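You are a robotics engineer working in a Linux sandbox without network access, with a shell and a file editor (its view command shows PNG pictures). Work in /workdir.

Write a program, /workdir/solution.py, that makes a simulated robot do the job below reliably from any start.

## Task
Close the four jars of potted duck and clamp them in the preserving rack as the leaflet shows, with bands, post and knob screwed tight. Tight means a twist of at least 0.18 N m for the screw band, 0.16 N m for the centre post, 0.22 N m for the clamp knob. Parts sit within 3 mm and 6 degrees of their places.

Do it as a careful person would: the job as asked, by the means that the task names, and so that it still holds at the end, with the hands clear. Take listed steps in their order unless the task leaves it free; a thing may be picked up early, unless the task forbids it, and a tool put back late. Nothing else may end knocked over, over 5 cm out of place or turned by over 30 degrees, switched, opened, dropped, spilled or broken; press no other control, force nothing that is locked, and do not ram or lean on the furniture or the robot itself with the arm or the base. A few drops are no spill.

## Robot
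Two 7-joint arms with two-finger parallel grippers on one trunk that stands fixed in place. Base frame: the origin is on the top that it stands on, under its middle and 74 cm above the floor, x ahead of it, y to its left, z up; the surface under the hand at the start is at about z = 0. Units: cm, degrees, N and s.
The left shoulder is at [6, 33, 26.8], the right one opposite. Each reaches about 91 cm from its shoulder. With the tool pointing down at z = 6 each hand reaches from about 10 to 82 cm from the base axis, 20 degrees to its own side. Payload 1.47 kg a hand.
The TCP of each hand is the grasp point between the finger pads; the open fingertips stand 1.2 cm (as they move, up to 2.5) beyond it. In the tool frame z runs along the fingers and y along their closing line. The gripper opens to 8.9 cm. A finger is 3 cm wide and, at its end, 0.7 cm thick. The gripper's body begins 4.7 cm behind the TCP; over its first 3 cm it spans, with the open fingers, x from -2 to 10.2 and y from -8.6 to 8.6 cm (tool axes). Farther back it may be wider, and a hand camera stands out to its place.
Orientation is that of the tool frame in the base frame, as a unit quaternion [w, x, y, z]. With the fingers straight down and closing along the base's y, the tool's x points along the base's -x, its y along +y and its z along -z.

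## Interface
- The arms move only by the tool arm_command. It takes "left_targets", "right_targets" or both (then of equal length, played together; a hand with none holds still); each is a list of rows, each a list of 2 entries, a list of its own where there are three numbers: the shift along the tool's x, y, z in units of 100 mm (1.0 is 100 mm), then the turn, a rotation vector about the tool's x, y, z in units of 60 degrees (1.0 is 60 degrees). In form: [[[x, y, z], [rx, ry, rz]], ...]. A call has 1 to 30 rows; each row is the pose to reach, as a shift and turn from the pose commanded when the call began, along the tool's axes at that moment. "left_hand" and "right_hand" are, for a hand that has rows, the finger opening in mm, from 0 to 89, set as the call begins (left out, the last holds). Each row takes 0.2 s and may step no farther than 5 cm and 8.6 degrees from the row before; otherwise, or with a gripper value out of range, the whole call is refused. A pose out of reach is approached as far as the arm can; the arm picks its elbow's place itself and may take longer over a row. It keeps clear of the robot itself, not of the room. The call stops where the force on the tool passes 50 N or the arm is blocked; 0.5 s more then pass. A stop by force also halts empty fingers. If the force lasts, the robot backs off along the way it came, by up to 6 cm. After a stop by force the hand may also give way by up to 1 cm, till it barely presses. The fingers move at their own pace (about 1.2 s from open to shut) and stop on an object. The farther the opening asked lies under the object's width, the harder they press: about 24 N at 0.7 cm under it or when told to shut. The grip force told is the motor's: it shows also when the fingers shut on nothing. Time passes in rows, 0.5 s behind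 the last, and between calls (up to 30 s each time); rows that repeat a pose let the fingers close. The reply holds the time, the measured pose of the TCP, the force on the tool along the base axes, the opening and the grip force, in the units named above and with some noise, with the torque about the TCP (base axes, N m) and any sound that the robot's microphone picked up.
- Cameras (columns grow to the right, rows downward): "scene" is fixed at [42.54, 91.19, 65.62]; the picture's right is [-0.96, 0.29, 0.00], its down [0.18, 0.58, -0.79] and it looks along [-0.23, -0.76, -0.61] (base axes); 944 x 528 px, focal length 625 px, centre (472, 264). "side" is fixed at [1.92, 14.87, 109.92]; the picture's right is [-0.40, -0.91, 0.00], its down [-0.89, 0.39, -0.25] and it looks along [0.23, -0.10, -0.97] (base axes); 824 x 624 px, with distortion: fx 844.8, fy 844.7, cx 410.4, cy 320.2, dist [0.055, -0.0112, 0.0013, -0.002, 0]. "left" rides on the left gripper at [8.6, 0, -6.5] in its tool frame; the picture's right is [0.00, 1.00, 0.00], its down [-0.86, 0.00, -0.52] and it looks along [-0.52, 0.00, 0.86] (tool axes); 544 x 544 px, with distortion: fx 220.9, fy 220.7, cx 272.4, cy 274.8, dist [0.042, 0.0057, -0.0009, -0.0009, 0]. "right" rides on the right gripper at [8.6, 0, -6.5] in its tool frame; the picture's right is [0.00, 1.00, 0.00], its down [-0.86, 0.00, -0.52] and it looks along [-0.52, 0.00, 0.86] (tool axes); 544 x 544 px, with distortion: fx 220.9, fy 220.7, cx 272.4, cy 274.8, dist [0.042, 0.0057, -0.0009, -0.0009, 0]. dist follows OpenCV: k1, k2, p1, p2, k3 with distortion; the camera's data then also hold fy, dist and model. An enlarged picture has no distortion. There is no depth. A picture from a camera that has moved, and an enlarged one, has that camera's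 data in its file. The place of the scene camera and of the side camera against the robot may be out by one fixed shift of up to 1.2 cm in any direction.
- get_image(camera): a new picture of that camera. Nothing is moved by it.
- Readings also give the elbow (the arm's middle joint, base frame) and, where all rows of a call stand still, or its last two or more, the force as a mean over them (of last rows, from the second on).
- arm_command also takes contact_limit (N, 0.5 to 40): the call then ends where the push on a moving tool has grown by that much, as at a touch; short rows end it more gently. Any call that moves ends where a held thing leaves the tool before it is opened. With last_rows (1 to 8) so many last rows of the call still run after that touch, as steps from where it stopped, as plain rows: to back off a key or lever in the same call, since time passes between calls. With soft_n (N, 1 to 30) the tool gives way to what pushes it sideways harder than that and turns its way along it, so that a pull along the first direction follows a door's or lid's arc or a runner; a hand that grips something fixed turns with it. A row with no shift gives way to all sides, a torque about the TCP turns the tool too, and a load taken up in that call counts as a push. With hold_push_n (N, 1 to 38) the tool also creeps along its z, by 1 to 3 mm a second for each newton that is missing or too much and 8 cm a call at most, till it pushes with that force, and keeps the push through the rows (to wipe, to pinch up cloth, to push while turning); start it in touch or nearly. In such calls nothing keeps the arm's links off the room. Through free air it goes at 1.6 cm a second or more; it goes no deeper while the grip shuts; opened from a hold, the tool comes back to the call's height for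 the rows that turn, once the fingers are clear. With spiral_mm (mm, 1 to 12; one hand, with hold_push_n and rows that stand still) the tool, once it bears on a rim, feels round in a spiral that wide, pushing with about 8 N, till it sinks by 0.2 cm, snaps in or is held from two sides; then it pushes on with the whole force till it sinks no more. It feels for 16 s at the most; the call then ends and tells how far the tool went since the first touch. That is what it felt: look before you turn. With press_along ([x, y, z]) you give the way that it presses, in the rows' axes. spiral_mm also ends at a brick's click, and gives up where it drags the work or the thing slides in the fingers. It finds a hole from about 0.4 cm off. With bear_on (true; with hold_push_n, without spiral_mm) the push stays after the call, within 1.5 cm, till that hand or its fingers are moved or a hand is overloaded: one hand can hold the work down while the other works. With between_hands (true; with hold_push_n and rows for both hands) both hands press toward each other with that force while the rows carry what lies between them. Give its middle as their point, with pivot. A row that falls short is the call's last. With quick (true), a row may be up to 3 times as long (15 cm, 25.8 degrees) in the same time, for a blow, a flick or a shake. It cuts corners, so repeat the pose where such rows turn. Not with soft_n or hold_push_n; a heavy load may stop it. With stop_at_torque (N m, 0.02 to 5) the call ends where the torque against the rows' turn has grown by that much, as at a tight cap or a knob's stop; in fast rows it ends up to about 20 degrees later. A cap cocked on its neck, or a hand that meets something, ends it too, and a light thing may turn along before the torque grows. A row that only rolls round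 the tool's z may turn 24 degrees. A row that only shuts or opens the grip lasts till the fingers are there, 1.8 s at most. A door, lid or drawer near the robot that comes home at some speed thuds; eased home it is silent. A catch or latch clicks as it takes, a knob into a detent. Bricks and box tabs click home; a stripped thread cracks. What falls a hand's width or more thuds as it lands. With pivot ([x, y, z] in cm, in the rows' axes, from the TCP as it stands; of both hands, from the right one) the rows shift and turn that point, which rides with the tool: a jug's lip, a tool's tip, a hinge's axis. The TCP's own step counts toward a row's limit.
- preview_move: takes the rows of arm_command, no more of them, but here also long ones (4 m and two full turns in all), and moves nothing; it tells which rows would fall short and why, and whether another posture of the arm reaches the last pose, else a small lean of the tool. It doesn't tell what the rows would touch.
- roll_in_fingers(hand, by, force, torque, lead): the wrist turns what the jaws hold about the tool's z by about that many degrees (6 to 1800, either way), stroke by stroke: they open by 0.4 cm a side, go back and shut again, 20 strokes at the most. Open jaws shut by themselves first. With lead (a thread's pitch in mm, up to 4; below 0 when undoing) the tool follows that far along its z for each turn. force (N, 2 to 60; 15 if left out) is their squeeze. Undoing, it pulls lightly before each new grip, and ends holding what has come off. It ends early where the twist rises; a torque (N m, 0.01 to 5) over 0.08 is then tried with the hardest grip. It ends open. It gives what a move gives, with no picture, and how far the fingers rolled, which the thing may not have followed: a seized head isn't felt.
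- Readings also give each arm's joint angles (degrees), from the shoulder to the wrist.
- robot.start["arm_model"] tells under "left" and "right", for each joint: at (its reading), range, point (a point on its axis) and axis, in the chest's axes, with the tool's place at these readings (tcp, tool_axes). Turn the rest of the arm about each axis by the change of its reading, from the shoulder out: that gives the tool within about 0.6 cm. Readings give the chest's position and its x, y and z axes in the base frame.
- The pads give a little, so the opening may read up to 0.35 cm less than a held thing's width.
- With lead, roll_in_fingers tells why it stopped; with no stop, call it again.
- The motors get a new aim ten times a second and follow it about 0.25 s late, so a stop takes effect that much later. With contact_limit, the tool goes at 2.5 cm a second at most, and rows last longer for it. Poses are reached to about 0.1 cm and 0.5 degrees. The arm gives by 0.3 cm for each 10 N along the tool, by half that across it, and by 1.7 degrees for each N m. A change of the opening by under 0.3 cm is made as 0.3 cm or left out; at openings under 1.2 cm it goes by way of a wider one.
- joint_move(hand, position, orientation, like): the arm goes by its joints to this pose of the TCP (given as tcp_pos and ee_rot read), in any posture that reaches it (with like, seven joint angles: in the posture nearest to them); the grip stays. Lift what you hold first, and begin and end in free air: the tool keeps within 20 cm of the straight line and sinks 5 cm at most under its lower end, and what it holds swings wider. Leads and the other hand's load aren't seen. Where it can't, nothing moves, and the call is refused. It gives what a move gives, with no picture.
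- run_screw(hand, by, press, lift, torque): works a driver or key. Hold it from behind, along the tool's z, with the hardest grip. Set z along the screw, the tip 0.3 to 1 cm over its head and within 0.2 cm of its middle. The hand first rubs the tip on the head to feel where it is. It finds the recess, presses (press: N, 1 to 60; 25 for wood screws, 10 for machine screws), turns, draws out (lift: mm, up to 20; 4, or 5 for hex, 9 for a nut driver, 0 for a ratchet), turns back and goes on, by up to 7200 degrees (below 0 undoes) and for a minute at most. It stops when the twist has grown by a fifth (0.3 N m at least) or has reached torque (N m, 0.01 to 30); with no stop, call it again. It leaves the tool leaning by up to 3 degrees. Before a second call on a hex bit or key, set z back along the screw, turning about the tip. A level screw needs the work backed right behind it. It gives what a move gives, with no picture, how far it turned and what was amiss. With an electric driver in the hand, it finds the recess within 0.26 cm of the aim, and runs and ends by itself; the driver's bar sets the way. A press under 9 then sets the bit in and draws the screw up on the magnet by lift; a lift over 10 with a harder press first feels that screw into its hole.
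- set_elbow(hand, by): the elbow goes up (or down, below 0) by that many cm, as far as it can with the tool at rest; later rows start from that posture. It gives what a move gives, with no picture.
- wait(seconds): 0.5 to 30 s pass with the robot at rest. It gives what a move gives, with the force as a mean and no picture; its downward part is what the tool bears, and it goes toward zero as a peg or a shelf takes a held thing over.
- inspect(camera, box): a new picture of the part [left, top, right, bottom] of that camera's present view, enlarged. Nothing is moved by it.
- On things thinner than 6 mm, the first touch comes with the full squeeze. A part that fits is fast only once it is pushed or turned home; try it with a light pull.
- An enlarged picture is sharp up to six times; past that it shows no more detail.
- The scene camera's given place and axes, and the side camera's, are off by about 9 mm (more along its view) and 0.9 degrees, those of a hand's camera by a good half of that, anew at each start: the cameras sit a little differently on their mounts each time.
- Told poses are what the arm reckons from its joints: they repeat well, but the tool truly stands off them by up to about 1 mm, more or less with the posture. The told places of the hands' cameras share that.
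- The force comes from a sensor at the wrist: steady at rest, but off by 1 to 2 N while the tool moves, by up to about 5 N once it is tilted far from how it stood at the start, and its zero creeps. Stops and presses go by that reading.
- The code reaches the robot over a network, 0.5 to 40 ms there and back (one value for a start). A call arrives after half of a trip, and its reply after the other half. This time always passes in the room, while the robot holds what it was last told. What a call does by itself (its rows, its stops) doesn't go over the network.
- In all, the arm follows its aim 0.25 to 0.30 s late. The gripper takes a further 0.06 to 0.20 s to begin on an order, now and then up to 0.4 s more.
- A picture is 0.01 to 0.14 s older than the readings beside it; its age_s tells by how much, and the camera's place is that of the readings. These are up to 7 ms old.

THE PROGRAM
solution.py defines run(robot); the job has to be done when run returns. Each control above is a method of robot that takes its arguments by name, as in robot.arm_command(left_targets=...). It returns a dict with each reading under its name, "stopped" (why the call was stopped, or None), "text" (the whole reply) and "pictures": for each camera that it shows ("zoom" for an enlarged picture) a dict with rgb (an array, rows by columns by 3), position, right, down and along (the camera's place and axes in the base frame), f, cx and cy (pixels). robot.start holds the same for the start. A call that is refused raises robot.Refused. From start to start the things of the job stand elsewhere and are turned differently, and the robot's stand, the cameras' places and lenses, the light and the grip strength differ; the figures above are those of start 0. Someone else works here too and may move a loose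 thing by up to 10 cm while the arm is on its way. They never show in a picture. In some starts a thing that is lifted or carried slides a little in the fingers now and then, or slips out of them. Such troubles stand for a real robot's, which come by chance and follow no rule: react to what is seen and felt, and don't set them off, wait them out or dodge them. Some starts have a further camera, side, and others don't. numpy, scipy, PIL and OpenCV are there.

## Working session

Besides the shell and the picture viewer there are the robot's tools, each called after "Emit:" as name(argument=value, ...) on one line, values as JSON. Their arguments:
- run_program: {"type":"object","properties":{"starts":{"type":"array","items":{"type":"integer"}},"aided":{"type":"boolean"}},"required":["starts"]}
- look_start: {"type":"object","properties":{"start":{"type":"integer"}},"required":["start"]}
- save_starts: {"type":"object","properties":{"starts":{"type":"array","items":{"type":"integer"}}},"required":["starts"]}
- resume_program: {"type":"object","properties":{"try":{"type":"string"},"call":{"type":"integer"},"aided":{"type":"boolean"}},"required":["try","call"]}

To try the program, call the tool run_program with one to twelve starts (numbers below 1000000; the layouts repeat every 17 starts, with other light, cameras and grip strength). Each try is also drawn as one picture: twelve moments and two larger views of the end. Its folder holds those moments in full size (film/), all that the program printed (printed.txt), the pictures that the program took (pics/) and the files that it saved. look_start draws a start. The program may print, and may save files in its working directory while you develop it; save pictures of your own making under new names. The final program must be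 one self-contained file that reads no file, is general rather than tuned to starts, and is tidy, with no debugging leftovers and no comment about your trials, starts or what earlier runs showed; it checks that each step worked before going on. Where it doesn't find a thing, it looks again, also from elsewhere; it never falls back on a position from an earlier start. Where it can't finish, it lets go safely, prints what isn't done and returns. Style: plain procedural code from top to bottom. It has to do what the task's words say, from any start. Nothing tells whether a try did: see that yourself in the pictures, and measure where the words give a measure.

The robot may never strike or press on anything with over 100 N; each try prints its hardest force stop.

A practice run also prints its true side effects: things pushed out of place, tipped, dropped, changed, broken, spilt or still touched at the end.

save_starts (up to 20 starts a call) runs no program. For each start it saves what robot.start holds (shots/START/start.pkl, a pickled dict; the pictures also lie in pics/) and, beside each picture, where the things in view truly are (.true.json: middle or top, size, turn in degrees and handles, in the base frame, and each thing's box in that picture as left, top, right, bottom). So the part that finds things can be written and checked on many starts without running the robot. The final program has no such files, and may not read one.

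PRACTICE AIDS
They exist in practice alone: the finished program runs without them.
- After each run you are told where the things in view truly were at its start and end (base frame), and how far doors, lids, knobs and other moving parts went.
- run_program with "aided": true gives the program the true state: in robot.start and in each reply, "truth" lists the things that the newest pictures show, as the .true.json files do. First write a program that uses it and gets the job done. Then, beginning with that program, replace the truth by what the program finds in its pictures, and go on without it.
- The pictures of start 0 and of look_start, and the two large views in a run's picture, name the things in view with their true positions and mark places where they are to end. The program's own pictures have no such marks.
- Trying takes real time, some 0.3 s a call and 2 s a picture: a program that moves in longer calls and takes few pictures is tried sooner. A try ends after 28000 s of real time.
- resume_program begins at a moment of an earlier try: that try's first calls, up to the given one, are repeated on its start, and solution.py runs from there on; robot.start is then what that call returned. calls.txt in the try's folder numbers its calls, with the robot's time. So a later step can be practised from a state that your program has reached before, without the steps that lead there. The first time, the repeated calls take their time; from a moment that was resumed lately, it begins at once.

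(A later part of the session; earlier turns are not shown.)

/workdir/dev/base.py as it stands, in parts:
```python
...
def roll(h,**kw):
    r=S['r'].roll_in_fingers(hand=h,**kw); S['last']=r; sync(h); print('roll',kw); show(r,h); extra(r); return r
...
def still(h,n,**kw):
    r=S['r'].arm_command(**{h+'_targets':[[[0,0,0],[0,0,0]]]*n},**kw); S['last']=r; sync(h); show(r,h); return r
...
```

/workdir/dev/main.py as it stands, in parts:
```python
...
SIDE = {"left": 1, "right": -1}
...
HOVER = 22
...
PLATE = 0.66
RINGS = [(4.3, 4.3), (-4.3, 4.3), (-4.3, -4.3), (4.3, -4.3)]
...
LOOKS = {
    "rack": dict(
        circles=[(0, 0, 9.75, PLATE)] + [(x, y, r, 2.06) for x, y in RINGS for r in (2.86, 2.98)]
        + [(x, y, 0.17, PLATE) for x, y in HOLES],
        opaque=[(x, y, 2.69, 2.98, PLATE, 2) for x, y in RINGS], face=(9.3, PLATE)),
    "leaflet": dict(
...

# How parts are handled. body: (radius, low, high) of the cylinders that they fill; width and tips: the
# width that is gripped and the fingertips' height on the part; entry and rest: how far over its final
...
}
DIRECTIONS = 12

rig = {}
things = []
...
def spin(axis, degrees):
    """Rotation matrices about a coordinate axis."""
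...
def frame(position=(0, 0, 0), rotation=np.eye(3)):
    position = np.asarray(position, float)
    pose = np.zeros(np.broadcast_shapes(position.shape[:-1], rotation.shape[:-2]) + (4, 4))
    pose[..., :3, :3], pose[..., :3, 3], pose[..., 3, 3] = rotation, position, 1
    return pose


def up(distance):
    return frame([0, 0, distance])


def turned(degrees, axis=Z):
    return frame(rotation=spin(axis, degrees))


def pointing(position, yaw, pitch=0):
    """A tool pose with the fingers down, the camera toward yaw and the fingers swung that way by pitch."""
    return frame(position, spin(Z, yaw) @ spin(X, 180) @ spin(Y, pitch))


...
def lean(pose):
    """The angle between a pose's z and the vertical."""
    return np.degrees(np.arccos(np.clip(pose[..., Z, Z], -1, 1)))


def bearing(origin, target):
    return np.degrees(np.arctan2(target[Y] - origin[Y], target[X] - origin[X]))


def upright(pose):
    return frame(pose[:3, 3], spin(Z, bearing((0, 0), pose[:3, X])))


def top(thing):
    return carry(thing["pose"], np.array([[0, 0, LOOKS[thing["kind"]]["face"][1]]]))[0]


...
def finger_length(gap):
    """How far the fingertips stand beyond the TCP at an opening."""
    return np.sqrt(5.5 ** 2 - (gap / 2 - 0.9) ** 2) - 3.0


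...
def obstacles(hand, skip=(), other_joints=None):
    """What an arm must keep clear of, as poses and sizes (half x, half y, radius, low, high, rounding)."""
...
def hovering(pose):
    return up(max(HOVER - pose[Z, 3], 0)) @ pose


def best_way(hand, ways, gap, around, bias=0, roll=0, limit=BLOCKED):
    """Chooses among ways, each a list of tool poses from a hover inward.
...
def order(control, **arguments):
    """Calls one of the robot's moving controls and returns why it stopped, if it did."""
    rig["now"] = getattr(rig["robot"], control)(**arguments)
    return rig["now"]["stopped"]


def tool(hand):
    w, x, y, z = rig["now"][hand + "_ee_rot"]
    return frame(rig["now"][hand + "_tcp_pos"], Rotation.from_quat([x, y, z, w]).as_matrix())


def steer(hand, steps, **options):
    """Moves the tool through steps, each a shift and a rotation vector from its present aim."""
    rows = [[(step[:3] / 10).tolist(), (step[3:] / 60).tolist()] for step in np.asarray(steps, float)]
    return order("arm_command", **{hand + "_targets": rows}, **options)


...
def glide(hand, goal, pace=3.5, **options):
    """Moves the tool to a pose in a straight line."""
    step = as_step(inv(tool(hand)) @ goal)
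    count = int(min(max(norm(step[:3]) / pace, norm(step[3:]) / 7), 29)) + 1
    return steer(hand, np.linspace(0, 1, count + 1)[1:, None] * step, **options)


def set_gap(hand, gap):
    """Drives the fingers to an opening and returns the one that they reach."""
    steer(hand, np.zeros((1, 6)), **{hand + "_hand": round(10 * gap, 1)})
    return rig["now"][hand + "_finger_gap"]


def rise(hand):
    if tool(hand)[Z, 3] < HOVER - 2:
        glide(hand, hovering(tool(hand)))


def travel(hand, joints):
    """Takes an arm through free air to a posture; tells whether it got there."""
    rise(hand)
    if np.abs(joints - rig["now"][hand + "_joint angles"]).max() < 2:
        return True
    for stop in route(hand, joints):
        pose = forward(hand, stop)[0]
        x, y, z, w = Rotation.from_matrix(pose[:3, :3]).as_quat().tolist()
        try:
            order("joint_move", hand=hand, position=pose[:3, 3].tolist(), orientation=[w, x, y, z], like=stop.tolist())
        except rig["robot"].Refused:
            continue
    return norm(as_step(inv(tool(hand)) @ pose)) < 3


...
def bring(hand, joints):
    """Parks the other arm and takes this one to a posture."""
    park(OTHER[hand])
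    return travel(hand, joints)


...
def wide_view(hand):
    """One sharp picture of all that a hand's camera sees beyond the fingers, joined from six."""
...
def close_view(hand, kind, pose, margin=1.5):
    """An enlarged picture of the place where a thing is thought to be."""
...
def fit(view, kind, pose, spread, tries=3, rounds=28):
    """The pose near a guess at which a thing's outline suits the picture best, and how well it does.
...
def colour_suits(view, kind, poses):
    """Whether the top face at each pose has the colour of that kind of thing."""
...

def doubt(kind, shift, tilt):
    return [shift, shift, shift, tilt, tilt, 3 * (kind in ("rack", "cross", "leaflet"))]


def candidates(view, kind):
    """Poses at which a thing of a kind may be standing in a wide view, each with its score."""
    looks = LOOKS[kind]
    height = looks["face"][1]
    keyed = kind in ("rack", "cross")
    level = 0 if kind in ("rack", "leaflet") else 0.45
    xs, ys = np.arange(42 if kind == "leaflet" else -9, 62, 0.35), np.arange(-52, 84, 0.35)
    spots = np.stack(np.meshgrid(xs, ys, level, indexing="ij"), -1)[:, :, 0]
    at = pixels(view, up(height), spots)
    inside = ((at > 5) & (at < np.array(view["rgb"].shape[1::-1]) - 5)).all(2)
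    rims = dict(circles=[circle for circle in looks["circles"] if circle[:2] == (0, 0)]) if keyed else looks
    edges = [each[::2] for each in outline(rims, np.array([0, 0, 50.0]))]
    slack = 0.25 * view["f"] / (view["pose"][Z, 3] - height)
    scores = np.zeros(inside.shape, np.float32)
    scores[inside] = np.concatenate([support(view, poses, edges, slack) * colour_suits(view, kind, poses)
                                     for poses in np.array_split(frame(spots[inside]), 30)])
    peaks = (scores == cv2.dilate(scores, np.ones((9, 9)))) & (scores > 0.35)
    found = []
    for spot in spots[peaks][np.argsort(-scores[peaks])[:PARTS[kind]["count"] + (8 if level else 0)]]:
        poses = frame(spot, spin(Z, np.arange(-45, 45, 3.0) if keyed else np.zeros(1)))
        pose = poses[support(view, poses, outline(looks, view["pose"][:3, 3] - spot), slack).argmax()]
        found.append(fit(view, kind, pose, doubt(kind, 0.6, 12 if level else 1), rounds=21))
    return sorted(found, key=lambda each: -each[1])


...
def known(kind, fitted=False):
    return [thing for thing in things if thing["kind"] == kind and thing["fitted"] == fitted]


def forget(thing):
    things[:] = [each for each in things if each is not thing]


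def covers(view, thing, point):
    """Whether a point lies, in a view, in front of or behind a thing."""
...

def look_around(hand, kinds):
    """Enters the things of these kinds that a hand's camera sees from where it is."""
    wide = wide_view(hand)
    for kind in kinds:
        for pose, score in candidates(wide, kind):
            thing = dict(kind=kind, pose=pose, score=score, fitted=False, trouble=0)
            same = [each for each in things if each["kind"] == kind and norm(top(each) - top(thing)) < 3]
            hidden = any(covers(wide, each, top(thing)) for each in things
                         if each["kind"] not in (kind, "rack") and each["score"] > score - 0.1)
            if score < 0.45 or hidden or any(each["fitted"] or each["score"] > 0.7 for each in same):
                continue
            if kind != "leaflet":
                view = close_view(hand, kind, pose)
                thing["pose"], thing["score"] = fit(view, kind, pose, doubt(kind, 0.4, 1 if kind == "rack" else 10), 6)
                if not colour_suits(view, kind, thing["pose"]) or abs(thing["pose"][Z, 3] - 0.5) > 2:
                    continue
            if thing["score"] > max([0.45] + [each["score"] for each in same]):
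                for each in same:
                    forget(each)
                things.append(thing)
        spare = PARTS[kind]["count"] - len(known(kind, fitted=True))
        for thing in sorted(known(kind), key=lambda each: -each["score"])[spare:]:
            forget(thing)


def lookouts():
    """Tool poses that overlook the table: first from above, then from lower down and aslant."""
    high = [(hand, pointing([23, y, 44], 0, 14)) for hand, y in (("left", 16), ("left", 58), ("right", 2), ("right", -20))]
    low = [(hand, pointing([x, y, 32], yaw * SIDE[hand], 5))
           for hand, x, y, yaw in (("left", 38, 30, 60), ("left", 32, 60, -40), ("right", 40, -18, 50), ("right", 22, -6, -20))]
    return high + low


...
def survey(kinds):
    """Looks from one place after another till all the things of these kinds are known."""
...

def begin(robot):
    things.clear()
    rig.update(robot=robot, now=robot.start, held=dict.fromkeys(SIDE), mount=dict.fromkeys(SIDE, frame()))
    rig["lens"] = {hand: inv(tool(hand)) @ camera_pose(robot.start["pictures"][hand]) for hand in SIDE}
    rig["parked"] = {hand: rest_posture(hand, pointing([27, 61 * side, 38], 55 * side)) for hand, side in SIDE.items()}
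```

```bash
cd /workdir && cp dev/main.py dev/main_v1.py && python3 - <<'EOF'
import re
s=open('dev/main.py').read()
# parts table
old=s[s.index('# How parts are handled.'):s.index('DIRECTIONS = 12')]
new='''# How parts are handled. body: (radius, low, high) of the cylinders that they fill; width and at: the width
# and the height at which they are gripped; bite: how far the fingertips reach past that; slant: the steepest
# grip; entry and rest: how far over its final place a part first meets its seat, and how far over it it
# rests before it is screwed; tight: the twist asked for (N m); sure: the score that a picture has to give.
PARTS = {
    "rack": dict(count=1, body=[(9.8, 0, 0.7), (9.1, 0, 2.1)], sure=0.45),
    "post": dict(count=1, body=[(1.25, 0, 8), (0.3, 8, 11)], width=2.5, at=6.4, bite=1.2, slant=60,
                 entry=1.45, rest=0.4, tight=0.16, sure=0.55),
    "jar": dict(count=4, body=[(2.6, 0, 7.2)], width=5.2, at=4.4, bite=1, slant=60, entry=1.45, rest=0, sure=0.5),
    "lid": dict(count=4, body=[(2.25, 0, 1.3)], width=4.5, at=1, bite=0.25, slant=30, entry=0.65, rest=0, sure=0.55),
    "band": dict(count=4, body=[(2.55, 0, 2.1)], width=5.1, at=1.3, bite=0.6, slant=30,
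                 entry=1.85, rest=0.55, tight=0.18, sure=0.65),
    "cross": dict(count=1, body=[(8, 0, 0.5), (1.7, 0, 1.8)], width=3.4, at=1.2, bite=0.5, slant=20,
                  entry=2.9, rest=0, sure=0.6),
    "knob": dict(count=1, body=[(1.9, 0, 2.1)], width=3.8, at=1.4, bite=0.6, slant=30,
                 entry=1.1, rest=0.7, tight=0.22, sure=0.6),
    "leaflet": dict(count=1, body=[], sure=0.55),
}
PITCHES = (0, 10, -10, 20, -20, 30, -30, 45, -45, 60, -60)
'''
s=s.replace(old,new)
s=s.replace('''    return up(max(HOVER - pose[Z, 3], 0)) @ pose
''','''    raised = pose.copy()
    raised[..., Z, 3] = np.maximum(pose[..., Z, 3], HOVER)
    return raised
''')
s=s.replace('''_joint angles"]).max() < 2:''','''_joint angles"]).max() < 4:''')
s=s.replace('''def candidates(view, kind):''','''def refit(view, kind, pose, shift):
    """Fits a thing that may be tilted, starting both from a guess and from that guess set level."""
    face = up(LOOKS[kind]["face"][1])
    guesses = (pose, upright(pose @ face) @ inv(face))
    return max((fit(view, kind, guess, doubt(kind, shift, 10)) for guess in guesses), key=lambda each: each[1])


def candidates(view, kind):''')
old=s[s.index('def look_around(hand, kinds):'):s.index('def lookouts():')]
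new='''def printed(point):
    """Whether a point lies on or behind the leaflet, whose drawings look like the parts."""
    spots = [inv(leaflet["pose"]) @ np.r_[point, 1] for leaflet in known("leaflet")]
    return any(spot[X] > -0.5 and abs(spot[Y]) < 22 for spot in spots)


def look_around(hand, kinds):
    """Enters the things of these kinds that a hand's camera sees from where it is."""
    wide = wide_view(hand)
    for kind in kinds:
        for pose, score in candidates(wide, kind):
            thing = dict(kind=kind, pose=pose, score=score, fitted=False, trouble=0)
            same = [each for each in things if each["kind"] == kind and norm(top(each) - top(thing)) < 3]
            hidden = any(covers(wide, each, top(thing)) for each in things
                         if each["kind"] not in (kind, "rack") and each["score"] > score - 0.1)
            if score < 0.45 or hidden or any(each["fitted"] or each["score"] > 0.7 for each in same):
                continue
            if kind != "leaflet":
                if printed(top(thing)):
                    continue
                view = close_view(hand, kind, pose)
                thing["pose"], thing["score"] = refit(view, kind, pose, 0.4)
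                if not colour_suits(view, kind, thing["pose"]) or abs(thing["pose"][Z, 3] - 0.5) > 2:
                    continue
            if thing["score"] > max([PARTS[kind]["sure"]] + [each["score"] for each in same]):
                for each in same:
                    forget(each)
                things.append(thing)
        spare = PARTS[kind]["count"] - len(known(kind, fitted=True))
        for thing in sorted(known(kind), key=lambda each: -each["score"])[spare:]:
            forget(thing)


'''
s=s.replace(old,new)
s=s.replace('''def doubt(kind, shift, tilt):
    return [shift, shift, shift, tilt, tilt, 3 * (kind in ("rack", "cross", "leaflet"))]''','''def doubt(kind, shift, tilt):
    tilt = min(tilt, 1) if kind in ("rack", "leaflet") else tilt
    return [shift, shift, shift, tilt, tilt, 3 * (kind in ("rack", "cross", "leaflet"))]''')
s=s.replace('doubt(kind, 0.6, 12 if level else 1)','doubt(kind, 0.6, 12)')
beg=s[s.index('def begin(robot):'):]
s=s[:s.index('def begin(robot):')]
s+='''# ---------------------------------------------------------------- taking hold

def grips(kind, pitch):
    """The tool poses, in a part's frame, that hold it at a pitch."""
    part = PARTS[kind]
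    yaws = np.arange(0, 360, 90 if kind == "cross" else 15)
    return turned(yaws) @ pointing([0, 0, part["at"]], 0, pitch) @ up(part["bite"] - finger_length(part["width"]))


def standoff(kind):
    """From a grip back to where the fingertips are clear of the part."""
    part = PARTS[kind]
    return up(part["at"] - part["bite"] - part["body"][-1][2] - 1.5)


def plan_hold(hand, thing, pitch, roll=0):
    """The best way for a hand to take hold of a thing at a pitch: its cost, the grip and the posture to start in."""
    kind = thing["kind"]
    holds = grips(kind, pitch)
    inner = thing["pose"] @ holds
    outer = inner @ standoff(kind)
    variety = min(thing["trouble"], 3) * np.random.default_rng(thing["trouble"]).random(len(holds))
    cost, index, joints = best_way(hand, np.stack([hovering(outer), outer, inner], 1), PARTS[kind]["width"] + 1.6,
                                   obstacles(hand, [thing]), 0.15 * abs(pitch) + variety, roll)
    return (cost, holds[index], joints[0]) if joints else (np.inf, None, None)


def plan_release(hand, thing, grip, goal):
    """The best way to bring a held thing to a goal: its cost, the goal as turned for it and the posture to start in."""
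    kind = thing["kind"]
    goals = goal @ turned(np.arange(0, 360, 90 if kind == "cross" else 15))
    ways = np.stack([hovering(goals @ grip), goals @ up(PARTS[kind]["entry"] + 1.5) @ grip, goals @ grip], 1)
    cost, index, joints = best_way(hand, ways, PARTS[kind]["width"] + 1.2, obstacles(hand, [thing]))
    return (cost, goals[index], joints[0]) if joints else (np.inf, None, None)


def choose_hold(thing, goal=None, roll=0, hands=tuple(SIDE)):
    """The best hand, grip and starting posture for a thing that is to be carried to a goal, or turned by roll."""
    best = (np.inf, None)
    for pitch in PITCHES:
        for hand in hands:
            if abs(pitch) <= PARTS[thing["kind"]]["slant"] and 0.15 * abs(pitch) < best[0] - 3:
                cost, grip, joints = plan_hold(hand, thing, pitch, roll)
                if goal is not None and cost < best[0]:
                    cost += plan_release(hand, thing, grip, goal)[0]
                if cost < best[0]:
                    best = (cost, (hand, grip, joints))
    return best


def sight(hand, thing, tilt=False):
    """Measures anew where a thing stands, from close by; tells whether it is there."""
    kind = thing["kind"]
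    view = close_view(hand, kind, thing["pose"])
    if tilt:
        pose, score = refit(view, kind, thing["pose"], 0.3)
    elif thing["fitted"] or kind == "rack":
        pose, score = fit(view, kind, thing["pose"], np.multiply(doubt(kind, 0.3, 0), [1, 1, 0.1, 0, 0, 0.3]))
    else:
        pose, score = fit(view, kind, thing["pose"], doubt(kind, 0.5, 0))
    if score > PARTS[kind]["sure"] - 0.15:
        thing["pose"] = pose
    return score > PARTS[kind]["sure"] - 0.15


def apart(pose, other, distance, angle):
    """Whether two poses of a round thing differ by more than a distance or an angle."""
    return norm(pose[:3, 3] - other[:3, 3]) > distance or lean(inv(pose) @ other) > angle


def gripping(hand, kind):
    return -0.45 < rig["now"][hand + "_finger_gap"] - PARTS[kind]["width"] < 0.3


def reach_for(hand, thing, grip, joints):
    """Brings the open fingers round a thing, looking at it on the way; tells whether they got there."""
    kind, planned = thing["kind"], thing["pose"]
    if not bring(hand, joints):
        return False
    set_gap(hand, PARTS[kind]["width"] + 1.6)
    for near in (False, True):
        if not sight(hand, thing, tilt=near and not thing["fitted"]):
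            thing["lost"] = True
            return False
        if apart(planned @ grip, thing["pose"] @ grip, 1.5, 7):
            return False
        if glide(hand, thing["pose"] @ grip @ standoff(kind), 1, contact_limit=6):
            return False
    glide(hand, thing["pose"] @ grip, 0.3, contact_limit=5)
    return not apart(tool(hand), thing["pose"] @ grip, 0.35, 3)


def let_go(hand, kind):
    """Opens the fingers and draws them back from a part."""
    set_gap(hand, PARTS[kind]["width"] + 1.2)
    rig["held"][hand] = None
    glide(hand, tool(hand) @ standoff(kind), 1)


def holding(hand):
    """Measures how the held part sits in the fingers; tells whether it is still there."""
    thing, grip = rig["held"][hand]
    kind = thing["kind"]
    if gripping(hand, kind):
        square = turned(bearing((0, 0), grip[:3, Y]) - 90)
        guess = tool(hand) @ inv(grip) @ square
        pose, score = fit(close_view(hand, kind, guess, 1), kind, guess, [0.4, 0.08, 0.4, 1.5, 8, 3 * (kind == "cross")])
        if score > 0.3:
            rig["held"][hand] = (thing, square @ inv(pose) @ tool(hand))
        return True
    rig["held"][hand] = None
    thing["lost"] = True
    return False


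def pick_up(hand, thing, grip, joints):
    if not reach_for(hand, thing, grip, joints):
        return False
    set_gap(hand, PARTS[thing["kind"]]["width"] - 0.8)
    if not gripping(hand, thing["kind"]):
        let_go(hand, thing["kind"])
        return False
    rig["held"][hand] = (thing, grip)
    glide(hand, up(2) @ tool(hand), 0.5)
    rise(hand)
    return holding(hand)


# ---------------------------------------------------------------- putting parts in place

def held_pose(hand):
    return tool(hand) @ inv(rig["held"][hand][1])


def lower_onto(hand, goal):
    """Lowers the held part from just over its seat till it bears; tells whether it went home."""
    part = PARTS[rig["held"][hand][0]["kind"]]
    grip = rig["held"][hand][1]
    for _ in range(2):
        glide(hand, goal @ up(part["entry"] + 0.4) @ grip, 0.5, contact_limit=5)
    glide(hand, goal @ up(-0.2) @ grip, 0.1, contact_limit=4)
    if held_pose(hand)[Z, 3] > goal[Z, 3] + part["rest"] + 0.3:
        steer(hand, np.zeros((3, 6)), hold_push_n=6, spiral_mm=3, press_along=(-tool(hand)[Z, :3]).tolist())
    return held_pose(hand)[Z, 3] < goal[Z, 3] + part["rest"] + 0.3


def set_on(hand, seat, offset):
    """Carries the held part to its place on a seat and lets it go there; tells whether it sits."""
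    thing = rig["held"][hand][0]
    kind = thing["kind"]
    for _ in range(3):
        _, goal, joints = plan_release(hand, thing, rig["held"][hand][1], seat["pose"] @ offset)
        if goal is None:
            return False
        turned_offset = inv(seat["pose"]) @ goal
        if not bring(hand, joints) or not holding(hand) or not sight(hand, seat):
            return False
        goal = seat["pose"] @ turned_offset
        glide(hand, goal @ up(PARTS[kind]["entry"] + 1.5) @ rig["held"][hand][1], 1.5, contact_limit=6)
        if not holding(hand):
            return False
        if lower_onto(hand, goal):
            let_go(hand, kind)
            thing["pose"] = goal @ up(PARTS[kind]["rest"])
            thing["lost"] = not sight(hand, thing, tilt=True)
            thing["fitted"] = not thing["lost"] and not apart(thing["pose"], goal @ up(PARTS[kind]["rest"]), 0.4, 6)
            if thing["fitted"]:
                thing["pose"] = goal @ up(PARTS[kind]["rest"])
            return thing["fitted"]
        rise(hand)
        if not holding(hand):
            return False
    return False


def install(kind, seat, offset):
    """Fetches a part of a kind and sets it on a seat."""
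    for _ in range(14):
        survey([kind])
        goal = seat["pose"] @ offset
        plans = [(*choose_hold(thing, goal), thing) for thing in known(kind)]
        cost, plan, thing = min(plans, key=lambda each: each[0] + 3 * each[2]["trouble"], default=(np.inf, None, None))
        if plan is None:
            raise RuntimeError(f"no {kind} is to be seen within reach")
        hand, grip, joints = plan
        thing["lost"] = False
        if pick_up(hand, thing, grip, joints) and set_on(hand, seat, offset):
            return thing
        thing["trouble"] += 1
        if rig["held"][hand]:
            raise RuntimeError(f"the {kind} does not go into its place")
        if thing["lost"]:
            forget(thing)
            rise(hand)
            glide(hand, up(6) @ tool(hand))
            look_around(hand, [kind])
    raise RuntimeError(f"the {kind} could not be put in its place")


# ---------------------------------------------------------------- screwing

def reach_to_turn(thing, roll):
    """Brings a hand's open fingers round a fitted part, along its axis; returns the hand and the grip."""
    for _ in range(4):
        plans = [(*plan_hold(hand, thing, 0, roll), hand) for hand in SIDE]
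        cost, grip, joints, hand = min(plans, key=lambda each: each[0])
        if grip is not None and reach_for(hand, thing, grip, joints):
            return hand, grip
        thing["trouble"] += 1
    raise RuntimeError(f"the {thing['kind']} cannot be reached to screw it")


def screw_home(thing):
    """Screws the post or the knob down till it is tight."""
    kind, part = thing["kind"], PARTS[thing["kind"]]
    hand, _ = reach_to_turn(thing, 90)
    for _ in range(5):
        stop = order("roll_in_fingers", hand=hand, by=1800, force=15, torque=1.35 * part["tight"], lead=1)
        if stop:
            break
    let_go(hand, kind)
    thing["pose"] = thing["pose"] @ up(-part["rest"])
    sight(hand, thing, tilt=True)
    thing["pose"] = upright(thing["pose"])


def run_down(band):
    """Spins a band down its thread, pressing on it so that the jar stands still."""
    part, stroke = PARTS["band"], 180
    hand, grip = reach_to_turn(band, stroke)
    start = band["pose"] @ grip
    for done in range(0, 540, stroke):
        glide(hand, start @ up(part["rest"] * done / 540), 0.5)
        set_gap(hand, part["width"] - 0.8)
        steer(hand, [(0, 0, 0, 0, 0, max(angle, 0)) for angle in range(-24, stroke + 1, 12)], hold_push_n=8)
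        set_gap(hand, part["width"] + 1)
        steer(hand, [(0, 0, 0, 0, 0, -angle) for angle in range(20, stroke + 1, 20)])
    let_go(hand, "band")
    band["pose"] = band["pose"] @ up(-part["rest"])
    sight(hand, band, tilt=True)
    band["pose"] = upright(band["pose"])


'''+beg
open('dev/main.py','w').write(s)
EOF
cat > dev/t_plan.py <<'EOF'
import sys,pickle,json,glob,time; sys.path.insert(0,'dev')
from main import *
import main
np.set_printoptions(precision=1,suppress=True,linewidth=200)
KIND={'preserving rack':'rack','potted duck jar':'jar','glass lid':'lid','hold-down cross':'cross','screw band':'band','centre post':'post','clamp knob':'knob'}
class R: pass
def load(s):
    r=R(); r.start=pickle.load(open(f'shots/{s}/start.pkl','rb')); begin(r)
    for f in glob.glob(f'shots/{s}/pics/*.true.json'):
        for t in json.load(open(f))['things']:
            k=KIND[t['name']]; h=PARTS[k]['body'][-1][2]
            p=frame(t['centre'],spin(Z,t['yaw']))@up(-h/2)
            if not any(e['kind']==k and norm(e['pose'][:3,3]-p[:3,3])<1 for e in things):
                things.append(dict(kind=k,pose=p,score=1,fitted=False,trouble=0))
    rack=known('rack')[0]
    things.append(dict(kind='leaflet',pose=frame([min(max(rack['pose'][0,3]+17,48),54),rack['pose'][1,3],0]),score=1,fitted=False,trouble=0))
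    return rack
def inst(kind,seat,off):
    goal=seat['pose']@off; t0=time.time()
    plans=[(*choose_hold(t,goal),t) for t in known(kind)]
    if not plans: print('  none',kind); return dict(pose=goal)
    c,p,t=min(plans,key=lambda e:e[0])
    if p is None: print('  INFEASIBLE',kind,t['pose'][:3,3])
    else: print('  %s%s %s c%.0f p%.0f'%(kind,t['pose'][:2,3],p[0][0],c,180-lean(p[1])),'%.0fs'%(time.time()-t0),end=';')
    t['pose']=goal; t['fitted']=True
    if kind in('post','band','knob'):
        print(' turn',['%.0f'%plan_hold(h,t,0,180 if kind=='band' else 90)[0] for h in SIDE],end=';')
    return t
if __name__=='__main__':
  for s in map(int,sys.argv[1:]):
    rack=load(s); print('start',s,rack['pose'][:2,3],len(things))
    post=inst('post',rack,up(PLATE))
    jars=[inst('jar',rack,frame([x,y,PLATE])) for x,y in RINGS];print()
    lids=[inst('lid',j,up(6.56)) for j in jars];print()
    bands=[inst('band',l,up(-0.51)) for l in lids];print()
    cross=inst('cross',post,up(8.14)); inst('knob',cross,up(1.8));print()
EOF
OMP_NUM_THREADS=1 timeout 550 python3 dev/t_plan.py 0 1 2 3 4 5 6 7 > v/p1.txt 2>&1 & OMP_NUM_THREADS=1 timeout 550 python3 dev/t_plan.py 8 9 10 11 12 13 14 15 16 > v/p2.txt 2>&1; wait; cat v/p1.txt v/p2.txt
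```

```text
start 0 [31.8 17. ] 17
  post[35.4 53.7] l c0 p0 1s; turn ['0', '0'];  jar[35.7 37.2] l c0 p0 7s;  jar[23.8 35.9] r c2 p10 5s;  jar[20.3 53.6] l c3 p10 6s;  jar[19.6 44.8] l c5 p20 3s;
  lid[ 21.2 -16.6] l c3 p0 12s;  lid[15.9 -2.9] l c4 p0 11s;  lid[ 13. -14.] l c6 p10 14s;  lid[  1.3 -19.5] l c12 p10 8s;
  band[ 28.9 -21. ] l c3 p0 6s; turn ['2', '2'];  band[28.2 -1. ] r c3 p0 4s; turn ['2', '2'];  band[28.2 -8.8] r c3 p0 5s; turn ['6', '2'];  band[ 40. -29.] r c5 p10 4s; turn ['2', '2'];
  cross[38.8 -6. ] l c2 p0 0s;  knob[ 27.4 -29.3] l c2 p0 1s; turn ['0', '0'];
start 1 [35.6 20.1] 17
  post[40.4 55.7] l c0 p0 1s; turn ['0', '0'];  jar[30.6 62.7] l c1 p0 4s;  jar[30.7 50.5] l c0 p0 2s;  jar[22.2 39.2] r c4 p10 2s;  jar[23.4 53.3] l c2 p0 1s;
  lid[ 31.6 -17.4] r c3 p0 9s;  lid[17.2 -4.4] l c4 p0 8s;  lid[14.   2.8] r c4 p0 8s;  lid[  6.6 -18.8] l c8 p10 7s;
  band[ 40.  -13.8] r c3 p0 4s; turn ['3', '2'];  band[33.7 -4.1] r c3 p0 3s; turn ['2', '2'];  band[ 50.3 -24.1] r c4 p0 2s; turn ['3', '2'];  band[ 39.8 -24. ] l c3 p0 1s; turn ['2', '2'];
  cross[44.3 -1.3] l c2 p0 0s;  knob[ 48.  -14.5] l c1 p0 1s; turn ['0', '0'];
start 2 [34.3  7.8] 17
  post[38.5 44. ] l c1 p0 1s; turn ['1', '0'];  jar[41.1 36.6] l c0 p0 5s;  jar[37.1 23.6] l c1 p0 4s;  jar[20.6 34.4] r c4 p0 3s;  jar[23.  42.7] l c5 p20 2s;
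  lid[ 26.2 -18.8] l c3 p0 10s;  lid[ 31.4 -33.7] r c5 p10 10s;  lid[ 13.5 -15.7] l c4 p0 4s;  lid[ 17.3 -23.6] l c6 p0 3s;
  band[ 42.3 -28.8] r c3 p0 4s; turn ['3', '2'];  band[ 33.2 -18.8] r c3 p0 3s; turn ['3', '2'];  band[32.  -8.7] l c3 p0 2s; turn ['2', '2'];  band[ 40.9 -37.4] r c4 p0 1s; turn ['3', '2'];
  cross[ 43.8 -16. ] l c2 p0 0s;  knob[ 49.8 -34.5] r c1 p0 1s; turn ['0', '0'];
start 3 [39.5 10.3] 17
  post[37.5 46.8] l c1 p0 1s; turn ['1', '0'];  jar[45.6 36.2] l c1 p0 5s;  jar[41.7 26.9] l c0 p0 4s;  jar[34.3 36.3] l c1 p0 3s;  jar[23.8 40.3] l c6 p20 2s;
  lid[26.2 -6. ] r c3 p0 9s;  lid[ 23.2 -21.9] l c3 p0 8s;  lid[15.6 -4.7] l c4 p0 8s;  lid[  8.9 -14.1] l c7 p10 7s;
  band[33.2 -6. ] r c3 p0 7s; turn ['3', '2'];  band[ 33.2 -21.6] l c3 p0 6s; turn ['2', '2'];  band[ 40.9 -30.7] r c4 p0 5s; turn ['2', '2'];  band[ 30.6 -32.2] l c5 p10 4s; turn ['3', '2'];
  cross[ 43.8 -11. ] l c2 p0 0s;  knob[ 52.  -30.1] r c2 p0 1s; turn ['1', '0'];
start 4 [35.2 15.9] 17
  post[39.8 53. ] l c2 p0 1s; turn ['0', '0'];  jar[41.4 32. ] l c0 p0 4s;  jar[32.  43.9] l c1 p0 3s;  jar[32.8 58.4] l c2 p0 3s;  jar[29.7 34.9] l c3 p10 2s;
  lid[26.2 -1. ] r c3 p0 8s;  lid[ 24.1 -11.6] l c3 p0 6s;  lid[18.7 -0.7] r c4 p0 4s;  lid[ 14.9 -21.4] l c5 p0 2s;
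  band[ 33.2 -16.6] r c3 p0 4s; turn ['3', '2'];  band[33.2 -8.8] r c3 p0 2s; turn ['2', '2'];  band[ 48.8 -24.2] r c3 p0 2s; turn ['3', '2'];  band[ 31.3 -28.8] l c3 p0 1s; turn ['2', '2'];
  cross[43.8 -6. ] l c2 p0 0s;  knob[ 43.9 -16.5] l c1 p0 1s; turn ['0', '0'];
start 5 [36.5 22.2] 17
  post[39.8 58. ] l c0 p0 1s; turn ['0', '0'];  jar[28.7 60. ] l c1 p0 3s;  jar[37.5 40.5] l c0 p0 2s;  jar[28.4 46.6] l c3 p10 3s;  jar[39.5 51. ] l c2 p0 1s;
  lid[ 26.3 -12.1] l c3 p0 14s;  lid[16.7 -5.5] l c4 p0 13s;  lid[10.8  5.1] l c8 p10 14s;  lid[  6.4 -13.7] l c8 p0 8s;
  band[ 46.4 -22.7] r c3 p0 4s; turn ['2', '2'];  band[ 33.2 -11.6] l c3 p0 3s; turn ['2', '3'];  band[ 51.8 -12.4] r c3 p0 3s; turn ['3', '2'];  band[32.6  5.9] l c3 p0 1s; turn ['2', '2'];
  cross[43.8 -1. ] l c2 p0 0s;  knob[ 35.9 -20.2] l c1 p0 1s; turn ['0', '0'];
start 6 [33.8 10.2] 17
  post[39.8 48. ] l c0 p0 1s; turn ['0', '0'];  jar[25.1 30.3] r c0 p0 3s;  jar[46.5 28. ] l c1 p0 2s;  jar[34.4 27.8] l c1 p0 2s;  jar[26.  48.7] l c4 p0 1s;
  lid[21.9 -5.8] r c3 p0 12s;  lid[ 25.8 -22.8] l c3 p0 10s;  lid[ 15.9 -24.8] l c6 p10 9s;  lid[  8.3 -16.9] l c7 p10 6s;
  band[33.2 -6. ] r c3 p0 4s; turn ['3', '2'];  band[ 33.2 -29.4] l c3 p0 2s; turn ['2', '2'];  band[ 33.2 -13.8] l c3 p0 1s; turn ['2', '2'];  band[ 48.6 -33.4] r c4 p0 1s; turn ['2', '2'];
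  cross[ 43.8 -11. ] l c2 p0 0s;  knob[ 40.5 -29.1] r c1 p0 1s; turn ['0', '0'];
start 7 [40.2 23.7] 17
  post[39.8 58. ] l c0 p0 1s; turn ['0', '0'];  jar[36.2 40.6] l c0 p0 3s;  jar[29.  63.2] l c0 p0 2s;  jar[28.7 49.3] l c1 p0 2s;  jar[38.8 51. ] l c1 p0 1s;
  lid[25.8 -4. ] l c3 p0 11s;  lid[ 25.9 -15.5] l c5 p10 14s;  lid[  8.4 -16.3] l c7 p10 9s;  lid[11.4  0.9] l c9 p20 3s;
  band[ 50.  -20.5] r c3 p0 3s; turn ['2', '2'];  band[33.2  4. ] r c3 p0 3s; turn ['3', '2'];  band[ 33.2 -11.6] l c3 p0 3s; turn ['2', 'inf'];  band[33.2 -3.8] r c3 p0 1s; turn ['2', '2'];
  cross[43.8 -1. ] l c2 p0 0s;  knob[ 42.1 -12. ] l c1 p0 1s; turn ['0', '0'];
```

```bash
cd /workdir && wc -l dev/main.py && cat v/p2.txt | cut -c1-260; ps aux | grep t_plan | head
```

```text
952 dev/main.py
agent     2733  0.0  0.0   4320  2648 ?        S    18:50   0:00 grep t_plan
```

```bash
cd /workdir && ls -la v/p2.txt; (OMP_NUM_THREADS=1 timeout 900 python3 -u dev/t_plan.py 8 9 10 11 12 > v/p1.txt 2>&1 &) ; (OMP_NUM_THREADS=1 timeout 900 python3 -u dev/t_plan.py 13 14 15 16 > v/p2.txt 2>&1 &) ; sleep 420; cat v/p1.txt v/p2.txt | cut -c1-260
```

```text
-rw-r--r-- 1 agent agent 0 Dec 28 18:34 v/p2.txt
start 8 [33.6 10.7] 17
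  post[39.8 48. ] l c0 p0 1s; turn ['0', '0'];  jar[26.6 27.9] r c0 p0 4s;  jar[40.7 28.1] l c1 p0 3s;  jar[42.9 40.6] l c4 p0 2s;  jar[24.8 39.5] r c4 p10 1s;
  lid[26.2 -6. ] r c3 p0 9s;  lid[ 23.3 -13.1] l c3 p0 5s;  lid[13.9 -4.8] l c4 p0 4s;  lid[ 11.9 -15.2] l c5 p0 4s;
  band[33.2 -6. ] r c3 p0 3s; turn ['3', '2'];  band[ 33.2 -21.6] l c3 p0 2s; turn ['2', '2'];  band[ 33.2 -29.4] l c3 p0 2s; turn ['2', '2'];  band[ 33.2 -13.8] l c3 p0 1s; turn ['2', '3'];
  cross[ 43.8 -11. ] l c2 p0 0s;  knob[ 39.5 -31.7] r c1 p0 1s; turn ['0', '0'];
start 9 [36.7  6.4] 17
  post[39.8 43. ] l c1 p0 1s; turn ['1', '0'];  jar[31.6 32.6] l c2 p10 4s;  jar[43.7 25.6] l c0 p0 2s;  jar[42.4 34.4] l c0 p0 2s;  jar[21.2 35.4] r c3 p10 1s;
  lid[ 22.3 -20.1] l c5 p10 16s;  lid[ 26.2 -26.6] l c3 p0 5s;  lid[15.3 -9.7] l c4 p0 4s;  lid[ 22.1 -35.2] l c5 p10 3s;
  band[ 33.2 -26.6] r c4 p0 10s; turn ['4', '2'];  band[ 33.2 -11. ] l c3 p0 5s; turn ['2', '2'];  band[ 33.2 -18.8] l c3 p0 4s; turn ['2', '2'];  band[ 33.2 -34.4] r c5 p0 4s; turn ['6', '2'];
  cross[ 43.8 -16. ] l c2 p0 0s;  knob[ 43.3 -35.5] r c1 p0 1s; turn ['1', '0'];
start 10 [35.4 12.8] 17
  post[39.3 48.3] l c0 p0 1s; turn ['0', '0'];  jar[24.8 30.6] r c0 p0 6s;  jar[46.3 33.3] l c0 p0 4s;  jar[38.4 41.3] l c0 p0 3s;  jar[25.2 39.8] l c5 p20 3s;
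  lid[26.2 -6. ] l c3 p0 6s;  lid[15.2 -9.8] l c4 p0 5s;  lid[ 18.2 -18.2] l c4 p0 3s;  lid[ 17.  -28.7] l c7 p10 2s;
  band[ 42.8 -23.9] l c3 p0 4s; turn ['2', '2'];  band[ 34.1 -23.5] l c3 p0 4s; turn ['2', '3'];  band[33.2 -6. ] r c3 p0 2s; turn ['3', '2'];  band[ 36.3 -32.7] r c3 p0 1s; turn ['3', '2'];
  cross[ 43.8 -11. ] l c2 p0 0s;  knob[ 52.2 -27.9] r c2 p0 1s; turn ['0', '0'];
start 11 [33.4 10.7] 17
  post[40.6 47. ] l c0 p0 1s; turn ['0', '0'];  jar[46.8 38.5] l c0 p0 4s;  jar[32.6 50.5] l c2 p0 3s;  jar[21.1 35.5] r c2 p10 3s;  jar[24.  47.8] l c4 p10 1s;
  lid[26.1 -8.5] r c3 p0 6s;  lid[ 24.9 -28.7] l c3 p0 5s;  lid[ 17.1 -19.5] l c4 p0 4s;  lid[11.7 -6.7] l c6 p0 6s;
  band[ 33.2 -21.6] l c3 p0 4s; turn ['2', '2'];  band[33.2 -6. ] r c3 p0 2s; turn ['2', '2'];  band[ 33.2 -13.8] r c3 p0 2s; turn ['2', '2'];  band[ 37.6 -32.5] r c4 p0 1s; turn ['2', '3'];
  cross[ 51.3 -25.4] r c2 p0 0s;  knob[ 39.1 -25. ] l c1 p0 1s; turn ['0', '0'];
start 12 [31. 36.] 17
  post[34.8 73. ] l c4 p0 1s; turn ['3', 'inf'];  jar[41.9 75.1] l c0 p0 2s;  jar[25.3 74.7] l c0 p0 2s;  jar[38.9 66.3] l c5 p10 6s;  jar[22.2 52.7] l c7 p10 5s;
  lid[20.1  4.9] l c3 p0 16s;  lid[21.2 19. ] l c7 p20 18s;  lid[10.8  3.6] r c9 p20 13s;  lid[ 1.1 18.1] r c12 p10 8s;
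  band[28.2  3.4] l c3 p0 6s; turn ['2', 'inf'];  band[29.7 -4.3] l c3 p0 4s; turn ['2', 'inf'];  band[28.2 19. ] l c6 p10 8s; turn ['9', 'inf'];  band[28.2 11.2] r c3 p0 1s; turn ['10', '2'];
  cross[38.8 14. ] l c3 p0 0s;  knob[46.8 -7.6] l c2 p0 1s; turn ['1', 'inf'];
start 13 [34.2 13.5] 17
  post[39.8 48. ] l c0 p0 1s; turn ['0', '0'];  jar[24.5 31.6] r c0 p0 5s;  jar[34.1 52.9] l c1 p0 4s;  jar[35.9 37.8] l c1 p0 3s;  jar[21.  42.7] r c5 p20 2s;
  lid[ 23.3 -13.2] l c4 p0 9s;  lid[ 26.2 -29.4] l c3 p0 7s;  lid[ 12.9 -23.9] l c7 p10 6s;  lid[ 2.8 -9.8] r c10 p0 5s;
  band[33.2 -6. ] r c3 p0 6s; turn ['5', '2'];  band[ 36.1 -24.4] r c3 p0 4s; turn ['2', '2'];  band[ 47.6 -22.6] r c3 p0 3s; turn ['3', '2'];  band[ 33.3 -33.8] r c5 p0 4s; turn ['2', '2'];
  cross[ 43.8 -11. ] l c2 p0 0s;  knob[ 44.7 -29.6] r c1 p0 1s; turn ['0', '0'];
start 14 [35.4 22.8] 17
  post[39.8 58. ] l c0 p0 1s; turn ['0', '0'];  jar[43.1 48.5] l c0 p0 6s;  jar[30.1 42.8] l c4 p10 7s;  jar[34.  61.2] l c0 p0 3s;  jar[21.4 43.3] r c5 p20 3s;
  lid[25.8 -5.3] l c3 p0 8s;  lid[22.2  1.5] r c3 p0 14s;  lid[16.8 -8.6] l c4 p0 3s;  lid[ 13. -18.] l c4 p0 1s;
  band[33.2  4. ] l c3 p0 5s; turn ['2', '4'];  band[ 33.2 -19.4] r c3 p0 7s; turn ['5', '2'];  band[ 50.2 -17.3] l c3 p0 3s; turn ['2', '2'];  band[ 33.2 -11.6] l c3 p0 1s; turn ['2', '2'];
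  cross[43.8 -1. ] l c2 p0 0s;  knob[ 42.1 -17.4] l c1 p0 1s; turn ['0', '0'];
start 15 [34.2 20.9] 17
  post[39.8 58. ] l c0 p0 1s; turn ['0', '0'];  jar[44.4 41.4] l c0 p0 4s;  jar[46.3 49.4] l c0 p0 4s;  jar[28.3 54.2] l c4 p0 5s;  jar[21.1 44.9] l c6 p20 3s;
  lid[25.9 -1.7] l c3 p0 9s;  lid[18.6  5.5] l c4 p0 8s;  lid[ 15.9 -21.7] l c6 p10 8s;  lid[ 8.3 -5.4] l c10 p20 4s;
  band[ 33.7 -20.5] l c3 p0 3s; turn ['2', '2'];  band[33.3  2.9] l c3 p0 2s; turn ['2', '2'];  band[33.5 -4.9] r c3 p0 2s; turn ['4', '2'];  band[ 47.4 -23.6] r c3 p0 1s; turn ['3', '2'];
  cross[44. -2.] l c2 p0 0s;  knob[ 40.9 -12.5] l c1 p0 1s; turn ['0', '0'];
start 16 [34.7 20.7] 17
  post[39.8 58. ] l c0 p0 1s; turn ['0', '0'];  jar[42.  49.3] l c1 p0 4s;  jar[33.1 41.6] l c1 p0 2s;  jar[21.2 55.4] l c3 p10 4s;  jar[26.3 40.7] l c4 p10 2s;
  lid[26.2  3.1] r c3 p0 10s;  lid[ 20.9 -11.9] l c4 p0 10s;  lid[11.6  4.9] l c7 p10 9s;  lid[  9.  -19.6] l c7 p10 4s;
  band[ 27.3 -23.4] l c3 p0 5s; turn ['2', '2'];  band[ 33.2 -11.6] l c3 p0 3s; turn ['2', '2'];  band[33.2 -3.8] r c3 p0 2s; turn ['4', '2'];  band[ 44.3 -24. ] r c4 p0 1s; turn ['2', '2'];
  cross[43.8 -1. ] l c2 p0 0s;  knob[ 43.3 -12. ] l c1 p0 1s; turn ['0', '0'];
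```

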